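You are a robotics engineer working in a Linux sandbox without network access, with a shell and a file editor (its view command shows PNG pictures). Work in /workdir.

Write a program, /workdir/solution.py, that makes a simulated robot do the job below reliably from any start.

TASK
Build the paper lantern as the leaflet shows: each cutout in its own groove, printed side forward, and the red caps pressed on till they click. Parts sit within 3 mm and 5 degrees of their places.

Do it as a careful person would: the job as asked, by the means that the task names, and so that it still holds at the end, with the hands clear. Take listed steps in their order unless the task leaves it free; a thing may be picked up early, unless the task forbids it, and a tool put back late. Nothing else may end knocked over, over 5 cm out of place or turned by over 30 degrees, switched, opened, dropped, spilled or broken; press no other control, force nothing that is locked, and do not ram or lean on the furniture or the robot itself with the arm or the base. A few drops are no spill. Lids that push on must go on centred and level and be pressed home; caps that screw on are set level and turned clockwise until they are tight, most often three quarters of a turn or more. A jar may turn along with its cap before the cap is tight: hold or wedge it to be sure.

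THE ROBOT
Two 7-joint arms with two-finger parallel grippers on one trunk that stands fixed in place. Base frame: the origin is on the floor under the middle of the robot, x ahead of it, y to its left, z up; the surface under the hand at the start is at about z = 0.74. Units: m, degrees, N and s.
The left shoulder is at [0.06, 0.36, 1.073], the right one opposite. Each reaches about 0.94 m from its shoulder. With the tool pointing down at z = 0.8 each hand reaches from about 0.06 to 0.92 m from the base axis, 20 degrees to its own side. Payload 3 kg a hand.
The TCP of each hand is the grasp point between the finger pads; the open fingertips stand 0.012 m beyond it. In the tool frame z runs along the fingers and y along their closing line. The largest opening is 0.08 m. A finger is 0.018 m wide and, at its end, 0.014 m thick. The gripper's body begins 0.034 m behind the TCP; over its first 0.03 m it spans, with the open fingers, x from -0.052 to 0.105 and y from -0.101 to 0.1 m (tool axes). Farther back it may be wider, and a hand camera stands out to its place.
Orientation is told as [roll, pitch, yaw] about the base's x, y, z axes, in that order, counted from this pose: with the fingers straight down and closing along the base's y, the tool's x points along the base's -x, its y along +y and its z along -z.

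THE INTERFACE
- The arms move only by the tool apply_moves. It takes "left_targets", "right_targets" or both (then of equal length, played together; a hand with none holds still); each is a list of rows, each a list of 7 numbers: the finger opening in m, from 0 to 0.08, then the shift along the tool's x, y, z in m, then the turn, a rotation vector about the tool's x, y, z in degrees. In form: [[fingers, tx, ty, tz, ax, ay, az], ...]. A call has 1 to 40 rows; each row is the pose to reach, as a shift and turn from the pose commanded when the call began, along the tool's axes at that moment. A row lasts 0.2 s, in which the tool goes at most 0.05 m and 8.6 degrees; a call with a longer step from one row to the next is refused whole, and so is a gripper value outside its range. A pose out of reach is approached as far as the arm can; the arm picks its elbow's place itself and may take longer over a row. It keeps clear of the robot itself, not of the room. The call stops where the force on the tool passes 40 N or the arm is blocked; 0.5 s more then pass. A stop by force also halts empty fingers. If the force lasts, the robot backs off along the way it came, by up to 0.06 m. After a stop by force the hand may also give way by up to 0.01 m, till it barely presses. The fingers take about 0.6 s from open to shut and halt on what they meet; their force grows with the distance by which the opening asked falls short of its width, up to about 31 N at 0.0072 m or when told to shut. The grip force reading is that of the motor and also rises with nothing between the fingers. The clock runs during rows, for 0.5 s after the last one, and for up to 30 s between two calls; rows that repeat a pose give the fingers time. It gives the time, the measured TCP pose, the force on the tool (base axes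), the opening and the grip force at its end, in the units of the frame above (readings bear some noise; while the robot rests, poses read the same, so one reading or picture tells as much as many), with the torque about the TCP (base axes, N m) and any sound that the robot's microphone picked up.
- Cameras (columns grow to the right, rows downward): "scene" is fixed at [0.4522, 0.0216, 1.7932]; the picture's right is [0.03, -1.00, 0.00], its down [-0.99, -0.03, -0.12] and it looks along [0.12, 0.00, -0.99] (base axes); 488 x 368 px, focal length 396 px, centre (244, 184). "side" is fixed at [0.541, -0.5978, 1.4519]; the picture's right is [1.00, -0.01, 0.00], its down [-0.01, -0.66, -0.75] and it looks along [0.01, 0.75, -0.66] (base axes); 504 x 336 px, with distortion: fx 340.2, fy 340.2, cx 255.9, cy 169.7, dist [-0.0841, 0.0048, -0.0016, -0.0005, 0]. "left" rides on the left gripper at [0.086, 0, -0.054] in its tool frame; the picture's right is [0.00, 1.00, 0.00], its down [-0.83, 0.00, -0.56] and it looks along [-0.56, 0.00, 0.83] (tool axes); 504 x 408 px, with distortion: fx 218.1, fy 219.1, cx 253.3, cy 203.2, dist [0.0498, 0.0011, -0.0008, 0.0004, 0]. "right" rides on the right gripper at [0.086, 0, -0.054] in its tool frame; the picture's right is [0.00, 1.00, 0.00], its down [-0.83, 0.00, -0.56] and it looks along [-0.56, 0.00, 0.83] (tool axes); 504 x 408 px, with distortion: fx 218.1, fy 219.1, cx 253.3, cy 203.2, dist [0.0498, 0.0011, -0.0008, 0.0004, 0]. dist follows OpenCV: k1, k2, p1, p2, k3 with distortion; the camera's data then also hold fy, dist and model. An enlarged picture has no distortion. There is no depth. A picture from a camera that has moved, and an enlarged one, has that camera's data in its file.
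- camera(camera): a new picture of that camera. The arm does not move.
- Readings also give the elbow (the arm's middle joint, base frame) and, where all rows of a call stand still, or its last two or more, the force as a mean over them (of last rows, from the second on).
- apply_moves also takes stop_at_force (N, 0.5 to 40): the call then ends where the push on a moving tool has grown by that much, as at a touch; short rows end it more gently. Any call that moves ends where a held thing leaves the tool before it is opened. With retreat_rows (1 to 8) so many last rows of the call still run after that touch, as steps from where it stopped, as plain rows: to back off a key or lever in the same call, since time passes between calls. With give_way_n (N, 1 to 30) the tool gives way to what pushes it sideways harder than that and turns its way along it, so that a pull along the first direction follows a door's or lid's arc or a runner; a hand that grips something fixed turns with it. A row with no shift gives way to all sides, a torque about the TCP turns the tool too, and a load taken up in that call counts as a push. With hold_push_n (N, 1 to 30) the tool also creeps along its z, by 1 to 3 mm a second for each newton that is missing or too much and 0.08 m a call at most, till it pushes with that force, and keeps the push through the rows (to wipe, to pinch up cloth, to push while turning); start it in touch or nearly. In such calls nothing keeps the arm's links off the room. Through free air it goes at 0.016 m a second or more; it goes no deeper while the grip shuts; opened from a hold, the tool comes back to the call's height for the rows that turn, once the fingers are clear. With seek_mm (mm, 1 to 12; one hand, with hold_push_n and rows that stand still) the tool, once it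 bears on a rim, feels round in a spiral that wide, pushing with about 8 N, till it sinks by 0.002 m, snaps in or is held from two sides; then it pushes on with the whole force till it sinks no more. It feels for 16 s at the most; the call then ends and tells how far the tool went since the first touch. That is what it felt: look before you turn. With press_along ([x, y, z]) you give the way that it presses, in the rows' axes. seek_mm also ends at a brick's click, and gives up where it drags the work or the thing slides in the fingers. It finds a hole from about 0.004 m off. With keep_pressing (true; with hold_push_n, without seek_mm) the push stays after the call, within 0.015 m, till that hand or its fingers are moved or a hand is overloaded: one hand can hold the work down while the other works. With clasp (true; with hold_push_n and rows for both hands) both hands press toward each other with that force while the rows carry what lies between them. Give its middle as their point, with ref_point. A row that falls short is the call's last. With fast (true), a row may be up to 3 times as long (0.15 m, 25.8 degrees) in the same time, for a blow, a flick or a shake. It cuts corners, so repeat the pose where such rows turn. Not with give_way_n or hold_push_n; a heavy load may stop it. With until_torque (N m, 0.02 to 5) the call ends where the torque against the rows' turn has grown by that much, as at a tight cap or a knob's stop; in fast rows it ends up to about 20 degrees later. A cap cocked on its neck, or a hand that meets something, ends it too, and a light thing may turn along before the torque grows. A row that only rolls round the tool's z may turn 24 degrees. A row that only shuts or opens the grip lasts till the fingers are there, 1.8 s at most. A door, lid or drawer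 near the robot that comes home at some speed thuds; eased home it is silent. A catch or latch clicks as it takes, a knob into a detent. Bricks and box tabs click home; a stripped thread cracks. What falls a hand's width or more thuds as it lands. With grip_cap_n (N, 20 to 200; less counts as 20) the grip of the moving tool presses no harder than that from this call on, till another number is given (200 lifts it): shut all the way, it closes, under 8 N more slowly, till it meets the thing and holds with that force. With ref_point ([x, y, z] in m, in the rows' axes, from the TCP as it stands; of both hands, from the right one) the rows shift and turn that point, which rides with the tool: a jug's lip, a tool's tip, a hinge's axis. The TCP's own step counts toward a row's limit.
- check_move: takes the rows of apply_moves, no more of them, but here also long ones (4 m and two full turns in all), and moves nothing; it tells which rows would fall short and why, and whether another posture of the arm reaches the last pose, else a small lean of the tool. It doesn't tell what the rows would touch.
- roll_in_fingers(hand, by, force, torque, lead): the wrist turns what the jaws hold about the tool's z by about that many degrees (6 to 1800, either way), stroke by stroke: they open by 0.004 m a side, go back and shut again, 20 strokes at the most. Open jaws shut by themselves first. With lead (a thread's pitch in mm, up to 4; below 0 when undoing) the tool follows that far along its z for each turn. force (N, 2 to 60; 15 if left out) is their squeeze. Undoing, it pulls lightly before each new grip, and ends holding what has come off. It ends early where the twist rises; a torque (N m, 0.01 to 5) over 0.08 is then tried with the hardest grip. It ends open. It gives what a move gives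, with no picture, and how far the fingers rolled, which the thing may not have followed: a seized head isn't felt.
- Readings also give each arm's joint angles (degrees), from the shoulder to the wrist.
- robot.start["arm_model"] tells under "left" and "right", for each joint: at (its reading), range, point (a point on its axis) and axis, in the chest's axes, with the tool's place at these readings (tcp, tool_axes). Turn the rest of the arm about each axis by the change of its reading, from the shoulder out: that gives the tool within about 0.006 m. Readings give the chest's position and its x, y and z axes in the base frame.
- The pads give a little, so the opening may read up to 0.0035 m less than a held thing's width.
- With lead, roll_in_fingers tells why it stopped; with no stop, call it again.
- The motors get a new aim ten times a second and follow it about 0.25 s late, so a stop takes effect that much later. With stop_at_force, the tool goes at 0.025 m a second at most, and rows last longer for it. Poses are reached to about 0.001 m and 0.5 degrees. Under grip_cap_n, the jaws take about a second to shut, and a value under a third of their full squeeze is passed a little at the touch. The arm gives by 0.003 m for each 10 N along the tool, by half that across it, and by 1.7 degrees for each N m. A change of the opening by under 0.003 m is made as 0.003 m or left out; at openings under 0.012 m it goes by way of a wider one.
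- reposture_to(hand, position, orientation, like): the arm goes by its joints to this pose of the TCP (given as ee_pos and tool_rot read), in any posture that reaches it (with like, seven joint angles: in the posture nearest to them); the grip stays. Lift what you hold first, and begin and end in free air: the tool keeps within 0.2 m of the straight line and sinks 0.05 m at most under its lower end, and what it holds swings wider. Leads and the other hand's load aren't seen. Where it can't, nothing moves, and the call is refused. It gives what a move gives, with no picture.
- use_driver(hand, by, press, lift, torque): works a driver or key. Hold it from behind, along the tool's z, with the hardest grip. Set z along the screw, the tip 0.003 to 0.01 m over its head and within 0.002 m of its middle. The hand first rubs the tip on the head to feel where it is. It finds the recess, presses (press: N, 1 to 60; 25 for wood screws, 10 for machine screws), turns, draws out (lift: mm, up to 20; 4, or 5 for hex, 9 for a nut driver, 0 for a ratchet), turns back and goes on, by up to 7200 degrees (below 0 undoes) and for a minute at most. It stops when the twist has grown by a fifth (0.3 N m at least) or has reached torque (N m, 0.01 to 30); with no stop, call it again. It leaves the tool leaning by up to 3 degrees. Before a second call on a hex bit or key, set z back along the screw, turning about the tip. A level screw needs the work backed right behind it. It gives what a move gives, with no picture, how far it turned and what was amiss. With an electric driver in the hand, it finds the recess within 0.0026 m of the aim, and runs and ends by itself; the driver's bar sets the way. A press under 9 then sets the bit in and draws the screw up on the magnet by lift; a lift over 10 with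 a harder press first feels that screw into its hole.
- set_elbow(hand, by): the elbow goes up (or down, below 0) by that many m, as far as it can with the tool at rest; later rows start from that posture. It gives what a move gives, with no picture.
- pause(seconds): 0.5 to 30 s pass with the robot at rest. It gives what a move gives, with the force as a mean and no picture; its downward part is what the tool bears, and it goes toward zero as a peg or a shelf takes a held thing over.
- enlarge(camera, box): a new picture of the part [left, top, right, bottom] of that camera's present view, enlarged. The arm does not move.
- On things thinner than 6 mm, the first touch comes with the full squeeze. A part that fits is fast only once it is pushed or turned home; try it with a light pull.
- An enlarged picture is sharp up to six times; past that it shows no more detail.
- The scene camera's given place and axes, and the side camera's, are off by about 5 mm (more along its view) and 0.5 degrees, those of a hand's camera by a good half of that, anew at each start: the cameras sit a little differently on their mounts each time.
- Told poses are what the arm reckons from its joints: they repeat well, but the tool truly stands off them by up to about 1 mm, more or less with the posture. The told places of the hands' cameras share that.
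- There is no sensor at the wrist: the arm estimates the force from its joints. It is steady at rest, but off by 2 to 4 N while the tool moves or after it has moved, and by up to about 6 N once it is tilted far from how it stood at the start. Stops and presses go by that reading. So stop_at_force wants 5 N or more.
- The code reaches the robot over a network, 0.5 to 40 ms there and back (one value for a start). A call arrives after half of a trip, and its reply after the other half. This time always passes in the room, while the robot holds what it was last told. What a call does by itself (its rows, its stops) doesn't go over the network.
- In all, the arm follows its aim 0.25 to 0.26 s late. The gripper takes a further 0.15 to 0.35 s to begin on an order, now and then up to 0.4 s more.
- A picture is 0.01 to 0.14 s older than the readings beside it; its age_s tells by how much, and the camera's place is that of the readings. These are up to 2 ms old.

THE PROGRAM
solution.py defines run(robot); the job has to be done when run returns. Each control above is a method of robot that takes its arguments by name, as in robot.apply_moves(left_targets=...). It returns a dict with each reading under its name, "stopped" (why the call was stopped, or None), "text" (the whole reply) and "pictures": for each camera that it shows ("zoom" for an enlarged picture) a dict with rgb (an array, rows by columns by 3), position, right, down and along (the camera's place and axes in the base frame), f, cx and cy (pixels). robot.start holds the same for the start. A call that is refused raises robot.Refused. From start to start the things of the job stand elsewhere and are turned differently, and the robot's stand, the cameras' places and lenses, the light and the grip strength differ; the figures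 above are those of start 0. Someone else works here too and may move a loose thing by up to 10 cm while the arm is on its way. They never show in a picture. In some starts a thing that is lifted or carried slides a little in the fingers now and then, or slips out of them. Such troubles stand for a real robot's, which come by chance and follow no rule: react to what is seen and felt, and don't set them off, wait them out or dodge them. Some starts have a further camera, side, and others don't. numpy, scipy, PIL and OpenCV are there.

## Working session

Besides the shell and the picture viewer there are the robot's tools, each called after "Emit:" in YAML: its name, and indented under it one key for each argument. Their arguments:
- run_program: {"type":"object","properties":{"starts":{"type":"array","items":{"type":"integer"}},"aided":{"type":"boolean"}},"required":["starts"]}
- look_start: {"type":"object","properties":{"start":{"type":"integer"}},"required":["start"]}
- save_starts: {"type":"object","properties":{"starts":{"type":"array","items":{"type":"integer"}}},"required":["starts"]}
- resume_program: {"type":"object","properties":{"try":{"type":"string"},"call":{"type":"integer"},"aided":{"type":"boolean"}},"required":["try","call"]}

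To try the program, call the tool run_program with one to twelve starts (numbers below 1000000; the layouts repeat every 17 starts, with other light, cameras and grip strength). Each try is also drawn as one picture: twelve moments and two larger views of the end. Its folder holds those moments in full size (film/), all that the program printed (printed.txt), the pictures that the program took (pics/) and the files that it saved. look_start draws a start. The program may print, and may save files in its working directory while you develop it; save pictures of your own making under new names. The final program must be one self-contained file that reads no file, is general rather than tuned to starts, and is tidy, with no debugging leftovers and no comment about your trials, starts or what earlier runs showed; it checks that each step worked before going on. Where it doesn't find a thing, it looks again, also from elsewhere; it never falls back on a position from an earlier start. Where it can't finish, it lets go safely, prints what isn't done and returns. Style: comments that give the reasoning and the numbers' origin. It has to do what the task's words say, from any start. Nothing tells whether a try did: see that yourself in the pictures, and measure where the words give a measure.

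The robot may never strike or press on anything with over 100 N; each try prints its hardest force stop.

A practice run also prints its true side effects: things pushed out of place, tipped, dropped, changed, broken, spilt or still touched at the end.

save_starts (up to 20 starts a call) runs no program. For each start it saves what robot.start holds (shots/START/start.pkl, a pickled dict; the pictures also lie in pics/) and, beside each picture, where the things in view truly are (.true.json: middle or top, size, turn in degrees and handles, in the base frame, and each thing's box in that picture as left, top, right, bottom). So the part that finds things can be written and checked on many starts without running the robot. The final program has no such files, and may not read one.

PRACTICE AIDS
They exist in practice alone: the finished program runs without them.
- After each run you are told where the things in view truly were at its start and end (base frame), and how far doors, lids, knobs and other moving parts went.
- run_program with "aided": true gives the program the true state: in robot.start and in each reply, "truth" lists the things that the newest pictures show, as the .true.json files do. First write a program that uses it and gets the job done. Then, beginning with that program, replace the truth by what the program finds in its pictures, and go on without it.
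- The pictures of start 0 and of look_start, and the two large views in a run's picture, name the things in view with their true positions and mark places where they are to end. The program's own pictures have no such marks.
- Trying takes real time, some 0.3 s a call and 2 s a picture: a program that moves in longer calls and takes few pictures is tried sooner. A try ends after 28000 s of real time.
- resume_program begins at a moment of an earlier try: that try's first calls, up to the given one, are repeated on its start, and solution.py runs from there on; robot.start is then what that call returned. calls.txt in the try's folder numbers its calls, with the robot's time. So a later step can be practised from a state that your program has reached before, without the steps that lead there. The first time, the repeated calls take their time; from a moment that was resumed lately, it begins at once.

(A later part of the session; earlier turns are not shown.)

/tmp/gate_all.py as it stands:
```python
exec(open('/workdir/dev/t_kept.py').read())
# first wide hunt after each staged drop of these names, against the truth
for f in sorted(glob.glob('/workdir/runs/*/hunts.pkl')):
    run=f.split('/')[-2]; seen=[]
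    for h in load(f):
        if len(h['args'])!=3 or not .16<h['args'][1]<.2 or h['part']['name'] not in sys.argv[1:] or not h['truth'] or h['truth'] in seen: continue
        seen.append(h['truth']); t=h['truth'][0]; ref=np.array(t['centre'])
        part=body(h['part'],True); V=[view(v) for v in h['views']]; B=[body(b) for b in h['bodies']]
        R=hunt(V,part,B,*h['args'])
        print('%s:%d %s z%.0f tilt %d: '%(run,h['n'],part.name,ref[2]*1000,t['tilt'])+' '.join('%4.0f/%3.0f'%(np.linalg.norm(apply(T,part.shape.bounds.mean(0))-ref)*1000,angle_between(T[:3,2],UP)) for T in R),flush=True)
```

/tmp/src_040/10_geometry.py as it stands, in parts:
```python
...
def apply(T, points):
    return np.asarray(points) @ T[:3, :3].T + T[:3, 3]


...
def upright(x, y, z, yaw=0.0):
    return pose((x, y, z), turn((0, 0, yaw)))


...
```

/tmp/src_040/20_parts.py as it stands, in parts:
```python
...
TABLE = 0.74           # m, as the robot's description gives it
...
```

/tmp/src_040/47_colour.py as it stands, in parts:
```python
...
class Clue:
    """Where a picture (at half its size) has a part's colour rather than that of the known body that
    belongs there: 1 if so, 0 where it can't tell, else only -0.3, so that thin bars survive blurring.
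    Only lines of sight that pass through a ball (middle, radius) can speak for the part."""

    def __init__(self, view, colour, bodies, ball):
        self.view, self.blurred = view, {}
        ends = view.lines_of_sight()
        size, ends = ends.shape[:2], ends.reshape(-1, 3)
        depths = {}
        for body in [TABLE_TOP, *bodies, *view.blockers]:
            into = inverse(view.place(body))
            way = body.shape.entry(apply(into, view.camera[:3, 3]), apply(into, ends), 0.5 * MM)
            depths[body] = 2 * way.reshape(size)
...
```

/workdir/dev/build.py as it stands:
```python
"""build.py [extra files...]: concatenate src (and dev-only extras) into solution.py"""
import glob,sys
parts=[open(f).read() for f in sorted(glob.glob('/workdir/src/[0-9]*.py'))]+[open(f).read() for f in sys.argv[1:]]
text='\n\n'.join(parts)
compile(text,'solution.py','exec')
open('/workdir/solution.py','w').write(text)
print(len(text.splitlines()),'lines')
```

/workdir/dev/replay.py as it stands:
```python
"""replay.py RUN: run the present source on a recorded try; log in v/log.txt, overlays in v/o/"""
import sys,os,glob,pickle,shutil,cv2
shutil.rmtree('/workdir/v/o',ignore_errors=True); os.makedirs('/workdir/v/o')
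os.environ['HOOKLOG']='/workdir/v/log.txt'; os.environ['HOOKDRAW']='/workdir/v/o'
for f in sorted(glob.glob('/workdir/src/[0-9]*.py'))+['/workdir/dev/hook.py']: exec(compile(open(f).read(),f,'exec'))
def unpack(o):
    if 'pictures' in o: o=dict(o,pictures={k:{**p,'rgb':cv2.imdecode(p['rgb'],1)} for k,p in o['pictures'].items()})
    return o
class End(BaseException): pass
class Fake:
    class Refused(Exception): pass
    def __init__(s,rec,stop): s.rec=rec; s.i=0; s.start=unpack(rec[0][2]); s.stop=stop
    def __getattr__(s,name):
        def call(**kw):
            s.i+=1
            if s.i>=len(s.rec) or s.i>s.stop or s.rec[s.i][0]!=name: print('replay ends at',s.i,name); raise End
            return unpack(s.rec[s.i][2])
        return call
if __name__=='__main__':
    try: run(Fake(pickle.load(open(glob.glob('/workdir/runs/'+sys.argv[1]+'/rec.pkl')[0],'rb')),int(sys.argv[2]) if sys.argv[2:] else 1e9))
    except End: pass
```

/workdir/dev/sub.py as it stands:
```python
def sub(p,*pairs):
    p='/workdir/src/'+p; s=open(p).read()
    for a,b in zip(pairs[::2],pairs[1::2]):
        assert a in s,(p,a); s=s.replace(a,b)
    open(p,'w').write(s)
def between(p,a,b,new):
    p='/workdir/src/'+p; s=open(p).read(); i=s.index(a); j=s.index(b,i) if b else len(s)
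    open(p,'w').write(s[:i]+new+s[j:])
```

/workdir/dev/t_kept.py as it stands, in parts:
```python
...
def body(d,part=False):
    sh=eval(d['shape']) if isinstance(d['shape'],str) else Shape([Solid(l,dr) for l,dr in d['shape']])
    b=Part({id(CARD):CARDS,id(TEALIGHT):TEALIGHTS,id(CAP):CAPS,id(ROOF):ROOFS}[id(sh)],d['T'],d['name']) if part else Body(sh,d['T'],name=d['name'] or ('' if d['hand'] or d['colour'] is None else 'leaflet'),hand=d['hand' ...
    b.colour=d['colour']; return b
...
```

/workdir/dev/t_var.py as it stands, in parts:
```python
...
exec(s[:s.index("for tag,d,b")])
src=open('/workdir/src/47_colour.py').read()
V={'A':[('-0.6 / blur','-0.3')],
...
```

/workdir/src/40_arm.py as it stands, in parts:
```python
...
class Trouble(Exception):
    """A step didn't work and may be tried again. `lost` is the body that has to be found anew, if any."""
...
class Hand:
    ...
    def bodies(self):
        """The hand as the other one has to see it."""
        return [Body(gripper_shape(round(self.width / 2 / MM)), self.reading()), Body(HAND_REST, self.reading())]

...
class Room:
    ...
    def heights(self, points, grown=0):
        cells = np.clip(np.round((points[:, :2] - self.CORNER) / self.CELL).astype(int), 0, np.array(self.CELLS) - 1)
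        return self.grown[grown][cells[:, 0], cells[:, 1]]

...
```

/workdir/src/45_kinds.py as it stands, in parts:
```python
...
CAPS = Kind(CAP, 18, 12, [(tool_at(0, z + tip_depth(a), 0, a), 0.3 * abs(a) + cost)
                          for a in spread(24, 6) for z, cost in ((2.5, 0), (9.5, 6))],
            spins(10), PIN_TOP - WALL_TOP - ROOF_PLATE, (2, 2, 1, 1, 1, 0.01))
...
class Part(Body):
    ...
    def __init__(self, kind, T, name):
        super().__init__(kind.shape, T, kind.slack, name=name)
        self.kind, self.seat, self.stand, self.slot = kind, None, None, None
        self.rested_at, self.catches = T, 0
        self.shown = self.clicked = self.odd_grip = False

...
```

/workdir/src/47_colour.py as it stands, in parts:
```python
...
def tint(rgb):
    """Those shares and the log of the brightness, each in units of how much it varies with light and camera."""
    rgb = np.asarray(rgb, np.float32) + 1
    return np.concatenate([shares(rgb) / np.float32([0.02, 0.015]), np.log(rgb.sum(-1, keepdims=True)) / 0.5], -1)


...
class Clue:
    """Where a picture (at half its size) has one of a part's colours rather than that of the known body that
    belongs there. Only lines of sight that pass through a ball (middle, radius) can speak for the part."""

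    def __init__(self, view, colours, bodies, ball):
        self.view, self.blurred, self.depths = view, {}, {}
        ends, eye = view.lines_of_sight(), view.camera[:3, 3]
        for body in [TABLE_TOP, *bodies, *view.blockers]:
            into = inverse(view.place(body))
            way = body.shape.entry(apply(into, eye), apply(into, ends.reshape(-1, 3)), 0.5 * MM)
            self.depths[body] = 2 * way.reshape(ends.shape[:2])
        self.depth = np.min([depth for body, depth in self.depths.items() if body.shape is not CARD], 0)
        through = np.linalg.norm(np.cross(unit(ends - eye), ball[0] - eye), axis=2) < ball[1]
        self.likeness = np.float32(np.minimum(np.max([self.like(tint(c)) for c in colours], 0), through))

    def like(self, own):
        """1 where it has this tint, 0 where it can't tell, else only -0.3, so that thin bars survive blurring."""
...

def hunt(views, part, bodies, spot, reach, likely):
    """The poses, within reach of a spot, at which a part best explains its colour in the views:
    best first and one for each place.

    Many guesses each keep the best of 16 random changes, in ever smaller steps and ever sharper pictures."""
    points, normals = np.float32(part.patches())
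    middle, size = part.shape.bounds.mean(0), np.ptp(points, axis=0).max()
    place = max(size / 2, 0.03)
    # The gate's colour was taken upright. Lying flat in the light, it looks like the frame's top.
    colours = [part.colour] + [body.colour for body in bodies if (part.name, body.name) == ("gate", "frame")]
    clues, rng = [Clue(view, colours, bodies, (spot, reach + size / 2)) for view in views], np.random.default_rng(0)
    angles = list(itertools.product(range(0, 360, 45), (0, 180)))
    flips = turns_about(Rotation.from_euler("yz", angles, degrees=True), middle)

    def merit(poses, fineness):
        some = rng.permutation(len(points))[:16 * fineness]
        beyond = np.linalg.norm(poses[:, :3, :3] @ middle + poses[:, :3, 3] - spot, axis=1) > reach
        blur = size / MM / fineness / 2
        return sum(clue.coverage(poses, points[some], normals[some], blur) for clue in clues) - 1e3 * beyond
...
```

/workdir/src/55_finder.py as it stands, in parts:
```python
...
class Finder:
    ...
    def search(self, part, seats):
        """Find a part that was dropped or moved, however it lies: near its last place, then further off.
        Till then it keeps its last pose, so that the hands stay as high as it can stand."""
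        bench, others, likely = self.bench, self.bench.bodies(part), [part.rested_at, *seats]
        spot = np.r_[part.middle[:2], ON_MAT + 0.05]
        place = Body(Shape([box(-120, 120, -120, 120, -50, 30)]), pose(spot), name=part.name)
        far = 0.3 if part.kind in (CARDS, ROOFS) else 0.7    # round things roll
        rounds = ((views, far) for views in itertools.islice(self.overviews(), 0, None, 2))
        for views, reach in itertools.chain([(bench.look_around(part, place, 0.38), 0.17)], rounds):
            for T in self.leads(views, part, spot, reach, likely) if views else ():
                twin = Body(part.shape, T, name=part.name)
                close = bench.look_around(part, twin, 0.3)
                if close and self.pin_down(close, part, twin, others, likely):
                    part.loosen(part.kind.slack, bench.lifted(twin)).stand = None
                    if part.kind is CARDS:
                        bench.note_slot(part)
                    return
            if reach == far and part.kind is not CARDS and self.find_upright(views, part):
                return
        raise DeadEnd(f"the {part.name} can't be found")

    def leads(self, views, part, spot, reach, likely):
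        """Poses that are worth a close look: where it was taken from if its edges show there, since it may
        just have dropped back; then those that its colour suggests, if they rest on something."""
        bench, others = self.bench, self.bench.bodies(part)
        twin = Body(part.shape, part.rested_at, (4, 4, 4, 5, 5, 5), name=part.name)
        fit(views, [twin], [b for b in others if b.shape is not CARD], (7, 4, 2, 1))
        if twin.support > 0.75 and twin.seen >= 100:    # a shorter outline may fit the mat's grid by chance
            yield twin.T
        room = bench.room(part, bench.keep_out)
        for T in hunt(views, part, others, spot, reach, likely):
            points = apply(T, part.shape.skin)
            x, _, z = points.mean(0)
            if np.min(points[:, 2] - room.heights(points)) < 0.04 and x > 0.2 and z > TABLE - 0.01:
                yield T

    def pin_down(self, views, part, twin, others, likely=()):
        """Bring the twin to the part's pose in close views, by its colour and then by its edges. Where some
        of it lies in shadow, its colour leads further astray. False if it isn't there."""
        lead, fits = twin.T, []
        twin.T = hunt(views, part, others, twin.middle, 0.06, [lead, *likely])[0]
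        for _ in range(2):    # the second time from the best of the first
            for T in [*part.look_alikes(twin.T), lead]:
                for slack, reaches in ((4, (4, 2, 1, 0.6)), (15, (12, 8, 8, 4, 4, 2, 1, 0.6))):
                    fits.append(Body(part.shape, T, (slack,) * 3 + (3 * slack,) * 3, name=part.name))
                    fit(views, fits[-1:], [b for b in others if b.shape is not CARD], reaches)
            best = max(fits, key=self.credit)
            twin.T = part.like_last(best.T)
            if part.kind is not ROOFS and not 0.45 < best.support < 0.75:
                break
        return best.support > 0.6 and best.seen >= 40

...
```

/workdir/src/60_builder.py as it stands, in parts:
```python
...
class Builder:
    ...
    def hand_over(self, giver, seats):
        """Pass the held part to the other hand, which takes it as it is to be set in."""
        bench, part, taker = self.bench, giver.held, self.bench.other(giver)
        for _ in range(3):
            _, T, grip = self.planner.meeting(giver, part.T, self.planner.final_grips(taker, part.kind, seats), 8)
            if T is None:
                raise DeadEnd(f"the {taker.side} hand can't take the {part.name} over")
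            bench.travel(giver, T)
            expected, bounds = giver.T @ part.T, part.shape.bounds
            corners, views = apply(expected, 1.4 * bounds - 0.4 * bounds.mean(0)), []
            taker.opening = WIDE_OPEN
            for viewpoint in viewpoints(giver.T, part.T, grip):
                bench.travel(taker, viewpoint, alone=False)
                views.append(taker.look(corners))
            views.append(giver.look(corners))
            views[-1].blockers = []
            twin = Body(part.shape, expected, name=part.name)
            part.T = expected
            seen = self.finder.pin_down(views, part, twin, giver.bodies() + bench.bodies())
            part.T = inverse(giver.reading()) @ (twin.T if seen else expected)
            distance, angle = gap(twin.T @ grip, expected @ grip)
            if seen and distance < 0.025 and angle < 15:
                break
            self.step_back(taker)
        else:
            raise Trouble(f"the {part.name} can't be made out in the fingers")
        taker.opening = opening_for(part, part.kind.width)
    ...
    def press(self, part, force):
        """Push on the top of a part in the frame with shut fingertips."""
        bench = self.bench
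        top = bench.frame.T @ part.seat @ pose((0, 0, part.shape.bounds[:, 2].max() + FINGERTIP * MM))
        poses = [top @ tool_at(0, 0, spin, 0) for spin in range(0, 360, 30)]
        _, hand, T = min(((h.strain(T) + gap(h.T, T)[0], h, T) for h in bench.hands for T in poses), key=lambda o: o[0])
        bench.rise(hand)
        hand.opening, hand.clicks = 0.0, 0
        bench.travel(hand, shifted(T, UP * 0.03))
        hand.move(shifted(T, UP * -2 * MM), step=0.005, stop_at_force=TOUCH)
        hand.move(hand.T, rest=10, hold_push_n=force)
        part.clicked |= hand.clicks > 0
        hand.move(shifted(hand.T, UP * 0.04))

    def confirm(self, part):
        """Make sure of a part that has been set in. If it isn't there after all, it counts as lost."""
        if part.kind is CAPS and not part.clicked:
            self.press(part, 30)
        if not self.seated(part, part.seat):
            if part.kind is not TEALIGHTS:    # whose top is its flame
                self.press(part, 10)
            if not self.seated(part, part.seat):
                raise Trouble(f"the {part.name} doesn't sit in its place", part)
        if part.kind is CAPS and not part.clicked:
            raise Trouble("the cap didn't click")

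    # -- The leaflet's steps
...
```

```bash
cd /workdir && python - <<'E'
exec(open('/workdir/dev/sub.py').read())
sub('47_colour.py',
'''has one of a part's colours rather than that of the known body that
    belongs there.''','''has a part's colour rather than that of the known body that
    belongs there.''',
'def __init__(self, view, colours, bodies, ball):','def __init__(self, view, colour, bodies, ball):',
'np.float32(np.minimum(np.max([self.like(tint(c)) for c in colours], 0), through))','np.float32(np.minimum(self.like(tint(colour)), through))',
'''    # The gate's colour was taken upright. Lying flat in the light, it looks like the frame's top.
    colours = [part.colour] + [body.colour for body in bodies if (part.name, body.name) == ("gate", "frame")]
''','',
'Clue(view, colours, bodies,','Clue(view, colour, bodies,',
'def hunt(views, part, bodies, spot, reach, likely):','def hunt(views, part, bodies, spot, reach, likely, colour):',
'at which a part best explains its colour in the views','at which a part best explains this colour in the views')
sub('55_finder.py',
'''            for T in self.leads(views, part, spot, reach, likely) if views else ():
''','''            for T, colour in self.leads(views, part, spot, reach, likely) if views else ():
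''',
'self.pin_down(close, part, twin, others, likely):','self.pin_down(close, part, twin, colour, others, likely):',
'''        """Poses that are worth a close look: where it was taken from if its edges show there, since it may
        just have dropped back; then those that its colour suggests, if they rest on something."""''',
'''        """Poses that are worth a close look, each with the colour to look for: where it was taken from if its edges
        show there, since it may just have dropped back; then those that its colour suggests, if they rest on something."""''',
'''            yield twin.T
        room = bench.room(part, bench.keep_out)
        for T in hunt(views, part, others, spot, reach, likely):
            points = apply(T, part.shape.skin)
            x, _, z = points.mean(0)
            if np.min(points[:, 2] - room.heights(points)) < 0.04 and x > 0.2 and z > TABLE - 0.01:
                yield T
''','''            yield twin.T, part.colour
        room = bench.room(part, bench.keep_out)
        # The gate's colour was taken upright. Lying flat in the light, it looks like the frame's top.
        for colour in [part.colour] + [bench.frame.colour] * (part.name == "gate"):
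            for T in hunt(views, part, others, spot, reach, likely, colour):
                points = apply(T, part.shape.skin)
                x, _, z = points.mean(0)
                if np.min(points[:, 2] - room.heights(points)) < 0.04 and x > 0.2 and z > TABLE - 0.01:
                    yield T, colour
''',
'def pin_down(self, views, part, twin, others, likely=()):','def pin_down(self, views, part, twin, colour, others, likely=()):',
'0.06, [lead, *likely])[0]','0.06, [lead, *likely], colour)[0]',
'''        """Poses that are worth a close look, each with the colour to look for: where it was taken from if its edges
        show there, since it may just have dropped back; then those that its colour suggests, if they rest on something."""''',
'''        """Poses that are worth a close look, each with the colour to look for: where it was taken from if its
        edges show there, since it may just have dropped back; then what its colour suggests, if that has a support."""''')
sub('60_builder.py','pin_down(views, part, twin, giver.bodies()','pin_down(views, part, twin, part.colour, giver.bodies()')
E
sed -i "s/len(h\['args'\])!=3/len(h['args'])<3/; s/R=hunt(V,part,B,\*h\['args'\])/R=hunt(V,part,B,*h['args'][:3],COL(part,B))/; 1a COL=lambda part,B: next(b.colour for b in B if b.name=='frame') if os.environ.get('LIT') else part.colour" /tmp/gate_all.py; cp /tmp/gate_all.py dev/t_wide.py; (python dev/t_wide.py gate > /tmp/after.txt & LIT=1 python dev/t_wide.py gate > /tmp/after2.txt; wait); paste /tmp/after.txt <(cut -d: -f3 /tmp/after2.txt); awk 'length>120' src/*.py
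```

```text
037_start6:373 gate z806 tilt 0:    2/  1  172/ 47   88/ 73	    3/  1  160/126   91/ 66
039_start14:354 gate z754 tilt 102:   68/ 15   87/108   37/ 61	    3/101   90/105   98/ 85
039_start16:341 gate z886 tilt 32:    0/ 32   77/129   92/ 17	   18/ 28  122/124  320/  3
039_start3:370 gate z756 tilt 90:    5/ 92   85/122  140/ 46	    2/ 94   86/119  144/164
039_start9:353 gate z767 tilt 90:    2/ 89   86/123  205/ 89	    2/ 88   86/115  234/119
042_start2:588 gate z911 tilt 14:  256/ 13  332/ 92  361/128	  264/ 82  236/ 87  385/ 49
042_start4:503 gate z886 tilt 36:    4/ 36   77/ 28   82/ 61	   38/ 59   93/ 53   61/ 38
042_start5:626 gate z925 tilt 5:  238/ 79  136/ 67  216/125	  239/ 71  161/ 95  224/121
042_start7:523 gate z766 tilt 90:    2/ 89   83/115  193/  5	    2/ 87   83/117   88/110
```

```bash
cd /workdir && python - <<'E'
exec(open('/workdir/dev/sub.py').read())
sub('60_builder.py',
'''        if part.kind is CAPS and not part.clicked:
            self.press(part, 30)
''','''        for _ in range(3):
            if part.kind is CAPS and not part.clicked:
                self.press(part, 30)
''',
'''            raise Trouble("the cap didn't click")
''','''            print("A cap sits on its pin, but no click was heard under three firm pushes: it may not be fast.")
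''')
E
python dev/build.py dev/hook.py dev/keep.py && python /tmp/unused.py; python dev/replay.py 040_start130 200 2>&1 | tail -3; grep -E "plan " v/log.txt | cut -c1-120
```

```text
2421 lines
def run
nodoc __init__ 22
nodoc __init__ 13
A setback: the fingers met something at the diffuser.
replay ends at 110 enlarge
 55 100.4 plan tealight right grasp [0.0 0.0 21.6] lean 8 width 36.9 odd False tool tilt 8 cpu 2.7
 76 136.5 plan tealight right grasp [0.0 0.0 21.6] lean 8 width 36.9 odd False tool tilt 8 cpu 1.7
 98 176.5 plan diffuser left grasp [15.0 -2.0 94.0] lean 1 width 2.06 odd False tool tilt 1 cpu 1.6
```

```bash
cd /workdir && python - <<'E'
exec(open('/workdir/dev/sub.py').read())
sub('60_builder.py',
'''        for _ in range(3):
            if part.kind is CAPS and not part.clicked:
                self.press(part, 30)
''','''        if part.kind is CAPS and not part.clicked:
            self.press(part, 30)
''',
'''            print("A cap sits on its pin, but no click was heard under three firm pushes: it may not be fast.")
''','''            if part.presses < 4:
                raise Trouble("the cap didn't click")
            print("A cap sits on its pin, but no click was heard under repeated firm pushes: it may not be fast.")
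''',
'''        part.clicked |= hand.clicks > 0
''','''        part.clicked |= hand.clicks > 0
        part.presses += 1
''')
sub('45_kinds.py','self.rested_at, self.catches = T, 0','self.rested_at, self.catches, self.presses = T, 0, 0')
E
python dev/build.py dev/hook.py dev/keep.py && rm -rf /tmp/src_043 && cp -r src /tmp/src_043; df -h /workdir | tail -1; du -sh runs
```

```text
2423 lines
/dev/vda        252G   15G   67G  19% /
13G	runs
```

Emit:
run_program:
  starts: [136,137,138,139,140,141,142,143,144,145,146,147]

```text
start 136: the program ran to its end; ended at 478 s after 320 calls; force stops 0; side effects: none; picture: runs/043_start136/film.png
truly, at the start (base frame, m): lantern frame middle [0.642, 0.12, 0.815], turned -90.0 degrees; gate cutout middle [0.735, -0.1, 0.806], turned -90.0 degrees; fir cutout middle [0.695, 0.34, 0.806], turned -90.0 degrees; village cutout middle [0.775, -0.1, 0.806], turned -90.0 degrees; forest cutout middle [0.775, 0.34, 0.806], turned -90.0 degrees; mountain cutout middle [0.695, -0.1, 0.806], turned -90.0 degrees; star cutout middle [0.737, 0.34, 0.806], turned -90.0 degrees; diffuser sheet middle [0.815, 0.34, 0.806], turned -90.0 degrees; roof frame middle [0.534, 0.344, 0.763], turned 159.0 degrees; battery tealight middle [0.537, -0.193, 0.767], turned -117.0 degrees; battery tealight middle [0.6, -0.16, 0.767], turned 60.0 degrees; pin cap middle [0.549, -0.063, 0.758], turned -24.0 degrees; pin cap middle [0.699, -0.225, 0.758], turned 92.0 degrees; card stand middle [0.755, 0.34, 0.764], turned -90.0 degrees; project board middle [0.69, 0.12, 0.744], turned -90.0 degrees
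truly, at the end (base frame, m): lantern frame middle [0.642, 0.12, 0.815], turned -90.0 degrees; gate cutout middle [0.568, 0.12, 0.814], turned -90.0 degrees; fir cutout middle [0.583, 0.121, 0.814], turned -90.0 degrees; village cutout middle [0.598, 0.12, 0.814], turned -90.0 degrees; forest cutout middle [0.614, 0.12, 0.814], turned -90.0 degrees; mountain cutout middle [0.628, 0.119, 0.814], turned -90.0 degrees; star cutout middle [0.643, 0.119, 0.814], turned -90.0 degrees; diffuser sheet middle [0.658, 0.121, 0.814], turned -90.0 degrees; roof frame middle [0.614, 0.12, 0.882], turned -90.0 degrees; battery tealight middle [0.701, 0.162, 0.781], turned -107.0 degrees; battery tealight middle [0.701, 0.077, 0.781], turned 0.0 degrees; pin cap middle [0.613, 0.203, 0.883], turned -11.0 degrees; pin cap middle [0.613, 0.037, 0.883], turned 110.0 degrees; napkin middle [0.393, -0.619, 0.761], its own corners [[0.403, -0.575, 0.74], [0.446, -0.665, 0.747], [0.327, -0.732, 0.74], [0.28, -0.566, 0.74]], 35% lying open
The lantern is built.

start 137: the program ran to its end; ended at 479 s after 319 calls; force stops 0; side effects: none; picture: runs/043_start137/film.png
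truly, at the start (base frame, m): lantern frame middle [0.595, 0.012, 0.815], turned -17.0 degrees; gate cutout middle [0.73, -0.201, 0.806], turned -90.0 degrees; fir cutout middle [0.691, 0.239, 0.806], turned -90.0 degrees; village cutout middle [0.77, -0.201, 0.806], turned -90.0 degrees; forest cutout middle [0.771, 0.239, 0.806], turned -90.0 degrees; mountain cutout middle [0.69, -0.201, 0.806], turned -90.0 degrees; star cutout middle [0.733, 0.239, 0.806], turned -90.0 degrees; diffuser sheet middle [0.811, 0.239, 0.806], turned -90.0 degrees; roof frame middle [0.543, 0.32, 0.763], turned -88.0 degrees; battery tealight middle [0.532, -0.236, 0.767], turned -143.0 degrees; battery tealight middle [0.527, -0.322, 0.767], turned 3.0 degrees; pin cap middle [0.6, -0.265, 0.758], turned -164.0 degrees; pin cap middle [0.648, -0.261, 0.758], turned -103.0 degrees; card stand middle [0.751, 0.239, 0.764], turned -90.0 degrees; project board middle [0.686, 0.019, 0.744], turned -90.0 degrees; card stand middle [0.73, -0.201, 0.764], turned -90.0 degrees
truly, at the end (base frame, m): lantern frame middle [0.595, 0.012, 0.815], turned -17.0 degrees; gate cutout middle [0.573, -0.059, 0.814], turned -17.0 degrees; fir cutout middle [0.577, -0.044, 0.814], turned -17.0 degrees; village cutout middle [0.583, -0.031, 0.814], turned -17.0 degrees; forest cutout middle [0.587, -0.017, 0.814], turned -17.0 degrees; mountain cutout middle [0.591, -0.002, 0.814], turned -17.0 degrees; star cutout middle [0.596, 0.013, 0.814], turned -17.0 degrees; diffuser sheet middle [0.599, 0.027, 0.814], turned -17.0 degrees; roof frame middle [0.587, -0.016, 0.882], turned 163.0 degrees; battery tealight middle [0.653, 0.057, 0.781], turned -100.0 degrees; battery tealight middle [0.572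, 0.081, 0.781], turned 56.0 degrees; pin cap middle [0.507, 0.008, 0.883], turned -128.0 degrees; pin cap middle [0.666, -0.04, 0.883], turned -48.0 degrees
The lantern is built.

start 138: the program ran to its end; ended at 679 s after 330 calls; force stops 0; side effects: none; picture: runs/043_start138/film.png
truly, at the start (base frame, m): lantern frame middle [0.543, 0.064, 0.815], turned 92.0 degrees; gate cutout middle [0.735, -0.2, 0.806], turned -90.0 degrees; fir cutout middle [0.695, 0.24, 0.806], turned -90.0 degrees; village cutout middle [0.775, -0.2, 0.806], turned -90.0 degrees; forest cutout middle [0.775, 0.24, 0.806], turned -90.0 degrees; mountain cutout middle [0.695, -0.2, 0.806], turned -90.0 degrees; star cutout middle [0.737, 0.24, 0.806], turned -90.0 degrees; diffuser sheet middle [0.815, 0.24, 0.806], turned -90.0 degrees; roof frame middle [0.532, 0.287, 0.763], turned -3.0 degrees; battery tealight middle [0.41, -0.123, 0.759], turned -51.0 degrees; battery tealight middle [0.395, -0.23, 0.759], turned 116.0 degrees; pin cap middle [0.578, -0.151, 0.758], turned 81.0 degrees; pin cap middle [0.659, -0.327, 0.758], turned -2.0 degrees; project board middle [0.69, 0.02, 0.744], turned -90.0 degrees; card stand middle [0.755, 0.24, 0.764], turned -90.0 degrees; card stand middle [0.735, -0.2, 0.764], turned -90.0 degrees
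truly, at the end (base frame, m): lantern frame middle [0.543, 0.064, 0.815], turned 92.0 degrees; gate cutout middle [0.735, -0.2, 0.806], turned -90.0 degrees; fir cutout middle [0.695, 0.24, 0.806], turned -90.0 degrees; village cutout middle [0.775, -0.2, 0.806], turned -90.0 degrees; forest cutout middle [0.775, 0.24, 0.806], turned -90.0 degrees; mountain cutout middle [0.695, -0.2, 0.806], turned -90.0 degrees; star cutout middle [0.737, 0.24, 0.806], turned -90.0 degrees; diffuser sheet middle [0.815, 0.24, 0.806], turned -90.0 degrees; roof frame middle [0.532, 0.287, 0.763], turned -3.0 degrees; battery tealight middle [0.486, 0.021, 0.781], turned -20.0 degrees; battery tealight middle [0.395, -0.23, 0.759], turned 116.0 degrees; pin cap middle [0.578, -0.151, 0.758], turned 81.0 degrees; pin cap middle [0.659, -0.327, 0.758], turned -2.0 degrees
A setback: something is in the way above the tealight.
A setback: something is in the way above the tealight.
A setback: something is in the way above the tealight.
A setback: something is in the way above the tealight.
A setback: something is in the way above the tealight.
A setback: something is in the way above the tealight.
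A setback: something is in the way above the tealight.
A setback: something is in the way above the tealight.
A setback: something is in the way above the tealight.
A setback: something is in the way above the tealight.
A setback: something is in the way above the tealight.
A setback: something is in the way above the tealight.
A setback: something is in the way above the tealight.
A setback: something is in the way above the tealight.
Stopping, since the tealight couldn't be built in. Not in place: tealight, diffuser, star, mountain, forest, village, fir, gate, roof, cap, cap.

start 139: the program ran to its end; ended at 571 s after 363 calls; force stops 0; side effects: none; picture: runs/043_start139/film.png
truly, at the start (base frame, m): lantern frame middle [0.594, 0.042, 0.815], turned -89.0 degrees; gate cutout middle [0.735, -0.2, 0.806], turned -90.0 degrees; fir cutout middle [0.695, 0.24, 0.806], turned -90.0 degrees; village cutout middle [0.775, -0.2, 0.806], turned -90.0 degrees; forest cutout middle [0.775, 0.24, 0.806], turned -90.0 degrees; mountain cutout middle [0.695, -0.2, 0.806], turned -90.0 degrees; star cutout middle [0.737, 0.24, 0.806], turned -90.0 degrees; diffuser sheet middle [0.815, 0.24, 0.806], turned -90.0 degrees; roof frame middle [0.537, 0.258, 0.763], turned 62.0 degrees; battery tealight middle [0.558, -0.145, 0.767], turned -134.0 degrees; battery tealight middle [0.539, -0.208, 0.767], turned 62.0 degrees; pin cap middle [0.61, -0.213, 0.758], turned 1.0 degrees; pin cap middle [0.653, -0.292, 0.758], turned -139.0 degrees; card stand middle [0.735, -0.2, 0.764], turned -90.0 degrees; project board middle [0.69, 0.02, 0.744], turned -90.0 degrees; card stand middle [0.755, 0.24, 0.764], turned -90.0 degrees
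truly, at the end (base frame, m): lantern frame middle [0.594, 0.042, 0.815], turned -90.0 degrees; gate cutout middle [0.521, 0.041, 0.814], turned -90.0 degrees; fir cutout middle [0.536, 0.043, 0.814], turned -90.0 degrees; village cutout middle [0.55, 0.042, 0.814], turned -89.0 degrees; forest cutout middle [0.565, 0.043, 0.814], turned -89.0 degrees; mountain cutout middle [0.581, 0.041, 0.814], turned -90.0 degrees; star cutout middle [0.596, 0.043, 0.814], turned -89.0 degrees; diffuser sheet middle [0.61, 0.042, 0.814], turned -90.0 degrees; roof frame middle [0.564, 0.042, 0.882], turned -90.0 degrees; battery tealight middle [0.654, 0.002, 0.781], turned -134.0 degrees; battery tealight middle [0.653, 0.084, 0.781], turned 82.0 degrees; pin cap middle [0.566, -0.041, 0.883], turned 20.0 degrees; pin cap middle [0.565, 0.125, 0.883], turned -101.0 degrees
A setback: the diffuser can't be made out in the fingers.
A setback: the diffuser can't be made out in the fingers.
A setback: the diffuser can't be made out in the fingers.
A setback: something is in the way above the diffuser's place.
The lantern is built.

start 140: the program ran to its end; ended at 641 s after 401 calls; force stops 0; side effects: none; picture: runs/043_start140/film.png
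truly, at the start (base frame, m): lantern frame middle [0.677, 0.064, 0.815], turned -112.0 degrees; gate cutout middle [0.785, -0.15, 0.806], turned -90.0 degrees; fir cutout middle [0.745, 0.29, 0.806], turned -90.0 degrees; village cutout middle [0.825, -0.15, 0.806], turned -90.0 degrees; forest cutout middle [0.825, 0.29, 0.806], turned -90.0 degrees; mountain cutout middle [0.745, -0.15, 0.806], turned -90.0 degrees; star cutout middle [0.787, 0.29, 0.806], turned -90.0 degrees; diffuser sheet middle [0.865, 0.29, 0.806], turned -90.0 degrees; roof frame middle [0.606, 0.298, 0.763], turned -99.0 degrees; battery tealight middle [0.567, -0.146, 0.764], turned -126.0 degrees; battery tealight middle [0.649, -0.259, 0.767], turned 94.0 degrees; pin cap middle [0.595, -0.096, 0.758], turned -115.0 degrees; pin cap middle [0.867, -0.229, 0.758], turned -80.0 degrees; card stand middle [0.785, -0.15, 0.764], turned -90.0 degrees
truly, at the end (base frame, m): lantern frame middle [0.677, 0.064, 0.815], turned -112.0 degrees; gate cutout middle [0.608, 0.091, 0.814], turned -112.0 degrees; fir cutout middle [0.622, 0.087, 0.814], turned -112.0 degrees; village cutout middle [0.636, 0.08, 0.814], turned -112.0 degrees; forest cutout middle [0.65, 0.075, 0.814], turned -112.0 degrees; mountain cutout middle [0.664, 0.068, 0.814], turned -112.0 degrees; star cutout middle [0.678, 0.064, 0.814], turned -112.0 degrees; diffuser sheet middle [0.692, 0.057, 0.814], turned -112.0 degrees; roof frame middle [0.65, 0.075, 0.882], turned -112.0 degrees; battery tealight middle [0.748, 0.081, 0.781], turned -98.0 degrees; battery tealight middle [0.717, 0.003, 0.781], turned 88.0 degrees; pin cap middle [0.619, -0.002, 0.883], turned -110.0 degrees; pin cap middle [0.681, 0.152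, 0.883], turned -2.0 degrees; napkin middle [0.443, -0.669, 0.761], its own corners [[0.454, -0.624, 0.74], [0.497, -0.715, 0.747], [0.377, -0.782, 0.74], [0.33, -0.616, 0.74]], 35% lying open
A setback: the tealight slipped out of the fingers.
A setback: the tealight caught 7 mm short of its seat.
A setback: the forest slipped out of the fingers.
A setback: the gate slipped out of the fingers.
The lantern is built.

start 141: the program ran to its end; ended at 618 s after 372 calls; force stops 0; side effects: none; picture: runs/043_start141/film.png
truly, at the start (base frame, m): lantern frame middle [0.593, 0.017, 0.815], turned 162.0 degrees; gate cutout middle [0.735, -0.2, 0.806], turned -90.0 degrees; fir cutout middle [0.695, 0.24, 0.806], turned -90.0 degrees; village cutout middle [0.775, -0.2, 0.806], turned -90.0 degrees; forest cutout middle [0.775, 0.24, 0.806], turned -90.0 degrees; mountain cutout middle [0.695, -0.2, 0.806], turned -90.0 degrees; star cutout middle [0.737, 0.24, 0.806], turned -90.0 degrees; diffuser sheet middle [0.815, 0.24, 0.806], turned -90.0 degrees; roof frame middle [0.509, 0.23, 0.762], turned -17.0 degrees; battery tealight middle [0.52, -0.26, 0.765], turned 8.0 degrees; battery tealight middle [0.532, -0.144, 0.767], turned 101.0 degrees; pin cap middle [0.531, -0.308, 0.758], turned -2.0 degrees; pin cap middle [0.653, -0.158, 0.758], turned -112.0 degrees; card stand middle [0.735, -0.2, 0.764], turned -90.0 degrees; project board middle [0.69, 0.02, 0.744], turned -90.0 degrees; card stand middle [0.755, 0.24, 0.764], turned -90.0 degrees
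truly, at the end (base frame, m): lantern frame middle [0.594, 0.017, 0.815], turned 162.0 degrees; gate cutout middle [0.617, 0.088, 0.814], turned 162.0 degrees; fir cutout middle [0.612, 0.073, 0.814], turned 162.0 degrees; village cutout middle [0.608, 0.059, 0.814], turned 161.0 degrees; forest cutout middle [0.604, 0.045, 0.814], turned 162.0 degrees; mountain cutout middle [0.598, 0.031, 0.814], turned 162.0 degrees; star cutout middle [0.594, 0.017, 0.814], turned 162.0 degrees; diffuser sheet middle [0.59, 0.002, 0.814], turned 162.0 degrees; roof frame middle [0.603, 0.045, 0.882], turned -18.0 degrees; battery tealight middle [0.615, -0.053, 0.781], turned -58.0 degrees; battery tealight middle [0.536, -0.026, 0.781], turned 153.0 degrees; pin cap middle [0.524, 0.071, 0.883], turned 39.0 degrees; pin cap middle [0.682, 0.019, 0.883], turned -41.0 degrees
A setback: the tealight slipped out of the fingers.
A setback: the roof isn't where it was.
The lantern is built.

start 142: the program ran to its end; ended at 845 s after 447 calls; force stops 0; side effects: none; picture: runs/043_start142/film.png
truly, at the start (base frame, m): lantern frame middle [0.6, 0.103, 0.815], turned 12.0 degrees; gate cutout middle [0.785, -0.15, 0.806], turned -90.0 degrees; fir cutout middle [0.745, 0.29, 0.806], turned -90.0 degrees; village cutout middle [0.825, -0.15, 0.806], turned -90.0 degrees; forest cutout middle [0.825, 0.29, 0.806], turned -90.0 degrees; mountain cutout middle [0.745, -0.15, 0.806], turned -90.0 degrees; star cutout middle [0.787, 0.29, 0.806], turned -90.0 degrees; diffuser sheet middle [0.865, 0.29, 0.806], turned -90.0 degrees; roof frame middle [0.556, 0.315, 0.761], turned 9.0 degrees; battery tealight middle [0.493, -0.074, 0.759],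 turned -54.0 degrees; battery tealight middle [0.47, -0.147, 0.759], turned -172.0 degrees; pin cap middle [0.569, -0.068, 0.75], turned -47.0 degrees; pin cap middle [0.764, -0.273, 0.758], turned -31.0 degrees; card stand middle [0.785, -0.15, 0.764], turned -90.0 degrees; card stand middle [0.805, 0.29, 0.764], turned -90.0 degrees; project board middle [0.74, 0.07, 0.744], turned -90.0 degrees
truly, at the end (base frame, m): lantern frame middle [0.6, 0.103, 0.815], turned 12.0 degrees; gate cutout middle [0.615, 0.031, 0.814], turned 12.0 degrees; fir cutout middle [0.612, 0.046, 0.814], turned 12.0 degrees; village cutout middle [0.609, 0.06, 0.814], turned 12.0 degrees; forest cutout middle [0.606, 0.075, 0.814], turned 12.0 degrees; mountain cutout middle [0.603, 0.09, 0.814], turned 11.0 degrees; star cutout middle [0.6, 0.104, 0.814], turned 12.0 degrees; diffuser sheet middle [0.596, 0.119, 0.814], turned 12.0 degrees; roof frame middle [0.606, 0.074, 0.882], turned 12.0 degrees; battery tealight middle [0.546, 0.153, 0.781], turned 8.0 degrees; battery tealight middle [0.629, 0.17, 0.781], turned 93.0 degrees; pin cap middle [0.524, 0.058, 0.883], turned -25.0 degrees; pin cap middle [0.687, 0.092, 0.883], turned 2.0 degrees; napkin middle [0.443, -0.669, 0.761], its own corners [[0.453, -0.625, 0.74], [0.496, -0.715, 0.747], [0.377, -0.782, 0.74], [0.33, -0.616, 0.74]], 35% lying open
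A setback: the tealight slipped out of the fingers.
A setback: the tealight had to be set down to be taken anew.
A setback: the tealight had to be set down to be taken anew.
A setback: the mountain slipped out of the fingers.
The lantern is built.

start 143: the program ran to its end; ended at 563 s after 340 calls; force stops 0; side effects: none; picture: runs/043_start143/film.png
truly, at the start (base frame, m): lantern frame middle [0.568, 0.041, 0.815], turned 13.0 degrees; gate cutout middle [0.735, -0.2, 0.806], turned -90.0 degrees; fir cutout middle [0.695, 0.24, 0.806], turned -90.0 degrees; village cutout middle [0.775, -0.2, 0.806], turned -90.0 degrees; forest cutout middle [0.775, 0.24, 0.806], turned -90.0 degrees; mountain cutout middle [0.695, -0.2, 0.806], turned -90.0 degrees; star cutout middle [0.737, 0.24, 0.806], turned -90.0 degrees; diffuser sheet middle [0.815, 0.24, 0.806], turned -90.0 degrees; roof frame middle [0.55, 0.32, 0.763], turned -34.0 degrees; battery tealight middle [0.596, -0.211, 0.767], turned 110.0 degrees; battery tealight middle [0.516, -0.196, 0.764], turned -102.0 degrees; pin cap middle [0.611, -0.317, 0.758], turned 144.0 degrees; pin cap middle [0.654, -0.26, 0.758], turned -129.0 degrees; project board middle [0.69, 0.02, 0.744], turned -90.0 degrees; card stand middle [0.735, -0.2, 0.764], turned -90.0 degrees; card stand middle [0.755, 0.24, 0.764], turned -90.0 degrees
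truly, at the end (base frame, m): lantern frame middle [0.568, 0.041, 0.815], turned 13.0 degrees; gate cutout middle [0.585, -0.031, 0.814], turned 13.0 degrees; fir cutout middle [0.581, -0.016, 0.814], turned 13.0 degrees; village cutout middle [0.577, -0.002, 0.814], turned 13.0 degrees; forest cutout middle [0.574, 0.013, 0.814], turned 13.0 degrees; mountain cutout middle [0.572, 0.028, 0.814], turned 13.0 degrees; star cutout middle [0.567, 0.042, 0.814], turned 13.0 degrees; diffuser sheet middle [0.565, 0.057, 0.814], turned 13.0 degrees; roof frame middle [0.575, 0.013, 0.882], turned 13.0 degrees; battery tealight middle [0.514, 0.09, 0.781], turned -178.0 degrees; battery tealight middle [0.595, 0.109, 0.781], turned 112.0 degrees; pin cap middle [0.655, 0.031, 0.883], turned 169.0 degrees; pin cap middle [0.493, -0.005, 0.883], turned -69.0 degrees
A setback: the tealight isn't where it was.
The lantern is built.

start 144: the program ran to its end; ended at 528 s after 334 calls; force stops 0; side effects: none; picture: runs/043_start144/film.png
truly, at the start (base frame, m): lantern frame middle [0.642, 0.12, 0.815], turned -90.0 degrees; gate cutout middle [0.735, -0.1, 0.806], turned -90.0 degrees; fir cutout middle [0.695, 0.34, 0.806], turned -90.0 degrees; village cutout middle [0.775, -0.1, 0.806], turned -90.0 degrees; forest cutout middle [0.775, 0.34, 0.806], turned -90.0 degrees; mountain cutout middle [0.695, -0.1, 0.806], turned -90.0 degrees; star cutout middle [0.737, 0.34, 0.806], turned -90.0 degrees; diffuser sheet middle [0.815, 0.34, 0.806], turned -90.0 degrees; roof frame middle [0.507, 0.363, 0.762], turned -15.0 degrees; battery tealight middle [0.59, -0.213, 0.767], turned 59.0 degrees; battery tealight middle [0.457,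 -0.003, 0.759], turned 157.0 degrees; pin cap middle [0.463, -0.063, 0.75], turned -67.0 degrees; pin cap middle [0.708, -0.227, 0.758], turned -160.0 degrees; project board middle [0.69, 0.12, 0.744], turned -90.0 degrees; card stand middle [0.735, -0.1, 0.764], turned -90.0 degrees; card stand middle [0.755, 0.34, 0.764], turned -90.0 degrees
truly, at the end (base frame, m): lantern frame middle [0.642, 0.12, 0.815], turned -90.0 degrees; gate cutout middle [0.568, 0.12, 0.814], turned -90.0 degrees; fir cutout middle [0.583, 0.12, 0.814], turned -90.0 degrees; village cutout middle [0.598, 0.119, 0.814], turned -90.0 degrees; forest cutout middle [0.613, 0.121, 0.814], turned -90.0 degrees; mountain cutout middle [0.628, 0.12, 0.814], turned -90.0 degrees; star cutout middle [0.644, 0.12, 0.814], turned -90.0 degrees; diffuser sheet middle [0.658, 0.12, 0.814], turned -90.0 degrees; roof frame middle [0.614, 0.121, 0.882], turned -90.0 degrees; battery tealight middle [0.701, 0.077, 0.781], turned 79.0 degrees; battery tealight middle [0.702, 0.162, 0.781], turned 128.0 degrees; pin cap middle [0.613, 0.203, 0.883], turned -36.0 degrees; pin cap middle [0.613, 0.037, 0.883], turned -140.0 degrees; napkin middle [0.393, -0.619, 0.761], its own corners [[0.404, -0.574, 0.74], [0.447, -0.665, 0.747], [0.327, -0.732, 0.74], [0.28, -0.566, 0.74]], 35% lying open
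A setback: the tealight isn't where it was.
The lantern is built.

start 145: the program ran to its end; ended at 495 s after 317 calls; force stops 0; side effects: none; picture: runs/043_start145/film.png
truly, at the start (base frame, m): lantern frame middle [0.595, 0.12, 0.815], turned -19.0 degrees; gate cutout middle [0.735, -0.1, 0.806], turned -90.0 degrees; fir cutout middle [0.695, 0.34, 0.806], turned -90.0 degrees; village cutout middle [0.775, -0.1, 0.806], turned -90.0 degrees; forest cutout middle [0.775, 0.34, 0.806], turned -90.0 degrees; mountain cutout middle [0.695, -0.1, 0.806], turned -90.0 degrees; star cutout middle [0.737, 0.34, 0.806], turned -90.0 degrees; diffuser sheet middle [0.815, 0.34, 0.806], turned -90.0 degrees; roof frame middle [0.502, 0.377, 0.761], turned -75.0 degrees; battery tealight middle [0.573, -0.029, 0.767], turned 112.0 degrees; battery tealight middle [0.392, -0.001, 0.759], turned 44.0 degrees; pin cap middle [0.442, -0.101, 0.75], turned 163.0 degrees; pin cap middle [0.676, -0.2, 0.758], turned -173.0 degrees; card stand middle [0.755, 0.34, 0.764], turned -90.0 degrees; project board middle [0.69, 0.12, 0.744], turned -90.0 degrees; card stand middle [0.735, -0.1, 0.764], turned -90.0 degrees
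truly, at the end (base frame, m): lantern frame middle [0.595, 0.12, 0.815], turned -19.0 degrees; gate cutout middle [0.571, 0.05, 0.814], turned -19.0 degrees; fir cutout middle [0.575, 0.065, 0.814], turned -19.0 degrees; village cutout middle [0.581, 0.078, 0.814], turned -19.0 degrees; forest cutout middle [0.585, 0.093, 0.814], turned -19.0 degrees; mountain cutout middle [0.59, 0.107, 0.814], turned -19.0 degrees; star cutout middle [0.596, 0.121, 0.814], turned -19.0 degrees; diffuser sheet middle [0.6, 0.135, 0.814], turned -19.0 degrees; roof frame middle [0.585, 0.093, 0.882], turned 161.0 degrees; battery tealight middle [0.575, 0.191, 0.781], turned -177.0 degrees; battery tealight middle [0.654, 0.163, 0.781], turned -175.0 degrees; pin cap middle [0.507, 0.12, 0.883], turned -166.0 degrees; pin cap middle [0.664, 0.066, 0.883], turned -153.0 degrees; napkin middle [0.393, -0.619, 0.761], its own corners [[0.404, -0.574, 0.74], [0.447, -0.665, 0.747], [0.327, -0.732, 0.74], [0.28, -0.566, 0.74]], 35% lying open
The lantern is built.

start 146: the program ran to its end; ended at 514 s after 332 calls; force stops 0; side effects: none; picture: runs/043_start146/film.png
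truly, at the start (base frame, m): lantern frame middle [0.692, 0.12, 0.815], turned -90.0 degrees; gate cutout middle [0.785, -0.1, 0.806], turned -90.0 degrees; fir cutout middle [0.745, 0.34, 0.806], turned -90.0 degrees; village cutout middle [0.825, -0.1, 0.806], turned -90.0 degrees; forest cutout middle [0.825, 0.34, 0.806], turned -90.0 degrees; mountain cutout middle [0.745, -0.1, 0.806], turned -90.0 degrees; star cutout middle [0.787, 0.34, 0.806], turned -90.0 degrees; diffuser sheet middle [0.865, 0.34, 0.806], turned -90.0 degrees; roof frame middle [0.566, 0.349, 0.762], turned -154.0 degrees; battery tealight middle [0.472, -0.048, 0.759], turned -124.0 degrees; battery tealight middle [0.64, -0.069, 0.767], turned 146.0 degrees; pin cap middle [0.476, -0.182, 0.75], turned -9.0 degrees; pin cap middle [0.736, -0.268, 0.758], turned -101.0 degrees; card stand middle [0.805, 0.34, 0.764], turned -90.0 degrees; card stand middle [0.785, -0.1, 0.764], turned -90.0 degrees; project board middle [0.74, 0.12, 0.744], turned -90.0 degrees
truly, at the end (base frame, m): lantern frame middle [0.692, 0.12, 0.815], turned -90.0 degrees; gate cutout middle [0.618, 0.119, 0.814], turned -90.0 degrees; fir cutout middle [0.633, 0.12, 0.814], turned -90.0 degrees; village cutout middle [0.648, 0.121, 0.814], turned -90.0 degrees; forest cutout middle [0.663, 0.121, 0.814], turned -90.0 degrees; mountain cutout middle [0.679, 0.12, 0.814], turned -90.0 degrees; star cutout middle [0.694, 0.12, 0.814], turned -90.0 degrees; diffuser sheet middle [0.708, 0.12, 0.814], turned -90.0 degrees; roof frame middle [0.664, 0.12, 0.882], turned -90.0 degrees; battery tealight middle [0.752, 0.162, 0.781], turned -104.0 degrees; battery tealight middle [0.752, 0.077, 0.781], turned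 16.0 degrees; pin cap middle [0.663, 0.203, 0.883], turned 31.0 degrees; pin cap middle [0.663, 0.037, 0.883], turned -72.0 degrees; napkin middle [0.443, -0.619, 0.761], its own corners [[0.453, -0.575, 0.74], [0.496, -0.665, 0.747], [0.377, -0.732, 0.74], [0.33, -0.566, 0.74]], 35% lying open
The lantern is built.

start 147: the program ran to its end; ended at 530 s after 325 calls; force stops 0; side effects: none; picture: runs/043_start147/film.png
truly, at the start (base frame, m): lantern frame middle [0.545, 0.254, 0.815], turned 103.0 degrees; gate cutout middle [0.742, -0.05, 0.806], turned -90.0 degrees; fir cutout middle [0.703, 0.39, 0.806], turned -90.0 degrees; village cutout middle [0.782, -0.05, 0.806], turned -90.0 degrees; forest cutout middle [0.783, 0.39, 0.806], turned -90.0 degrees; mountain cutout middle [0.702, -0.05, 0.806], turned -90.0 degrees; star cutout middle [0.745, 0.39, 0.806], turned -90.0 degrees; diffuser sheet middle [0.823, 0.39, 0.806], turned -90.0 degrees; roof frame middle [0.56, 0.459, 0.763], turned 15.0 degrees; battery tealight middle [0.59, 0.052, 0.767], turned 167.0 degrees; battery tealight middle [0.561, -0.018, 0.767], turned 10.0 degrees; pin cap middle [0.561, -0.067, 0.758], turned 12.0 degrees; pin cap middle [0.746, -0.151, 0.758], turned 21.0 degrees; card stand middle [0.742, -0.05, 0.764], turned -90.0 degrees; card stand middle [0.763, 0.39, 0.764], turned -90.0 degrees
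truly, at the end (base frame, m): lantern frame middle [0.546, 0.255, 0.815], turned 103.0 degrees; gate cutout middle [0.618, 0.271, 0.814], turned 103.0 degrees; fir cutout middle [0.603, 0.268, 0.814], turned 103.0 degrees; village cutout middle [0.588, 0.265, 0.814], turned 103.0 degrees; forest cutout middle [0.574, 0.261, 0.814], turned 103.0 degrees; mountain cutout middle [0.559, 0.258, 0.814], turned 103.0 degrees; star cutout middle [0.545, 0.254, 0.814], turned 103.0 degrees; diffuser sheet middle [0.53, 0.25, 0.814], turned 103.0 degrees; roof frame middle [0.574, 0.262, 0.882], turned 103.0 degrees; battery tealight middle [0.48, 0.282, 0.781], turned -99.0 degrees; battery tealight middle [0.497, 0.201, 0.781], turned 33.0 degrees; pin cap middle [0.555, 0.342, 0.883], turned 55.0 degrees; pin cap middle [0.593, 0.18, 0.883], turned 44.0 degrees; napkin middle [0.393, -0.569, 0.761], its own corners [[0.404, -0.524, 0.74], [0.447, -0.615, 0.747], [0.327, -0.682, 0.74], [0.28, -0.516, 0.74]], 35% lying open
The lantern is built.
```

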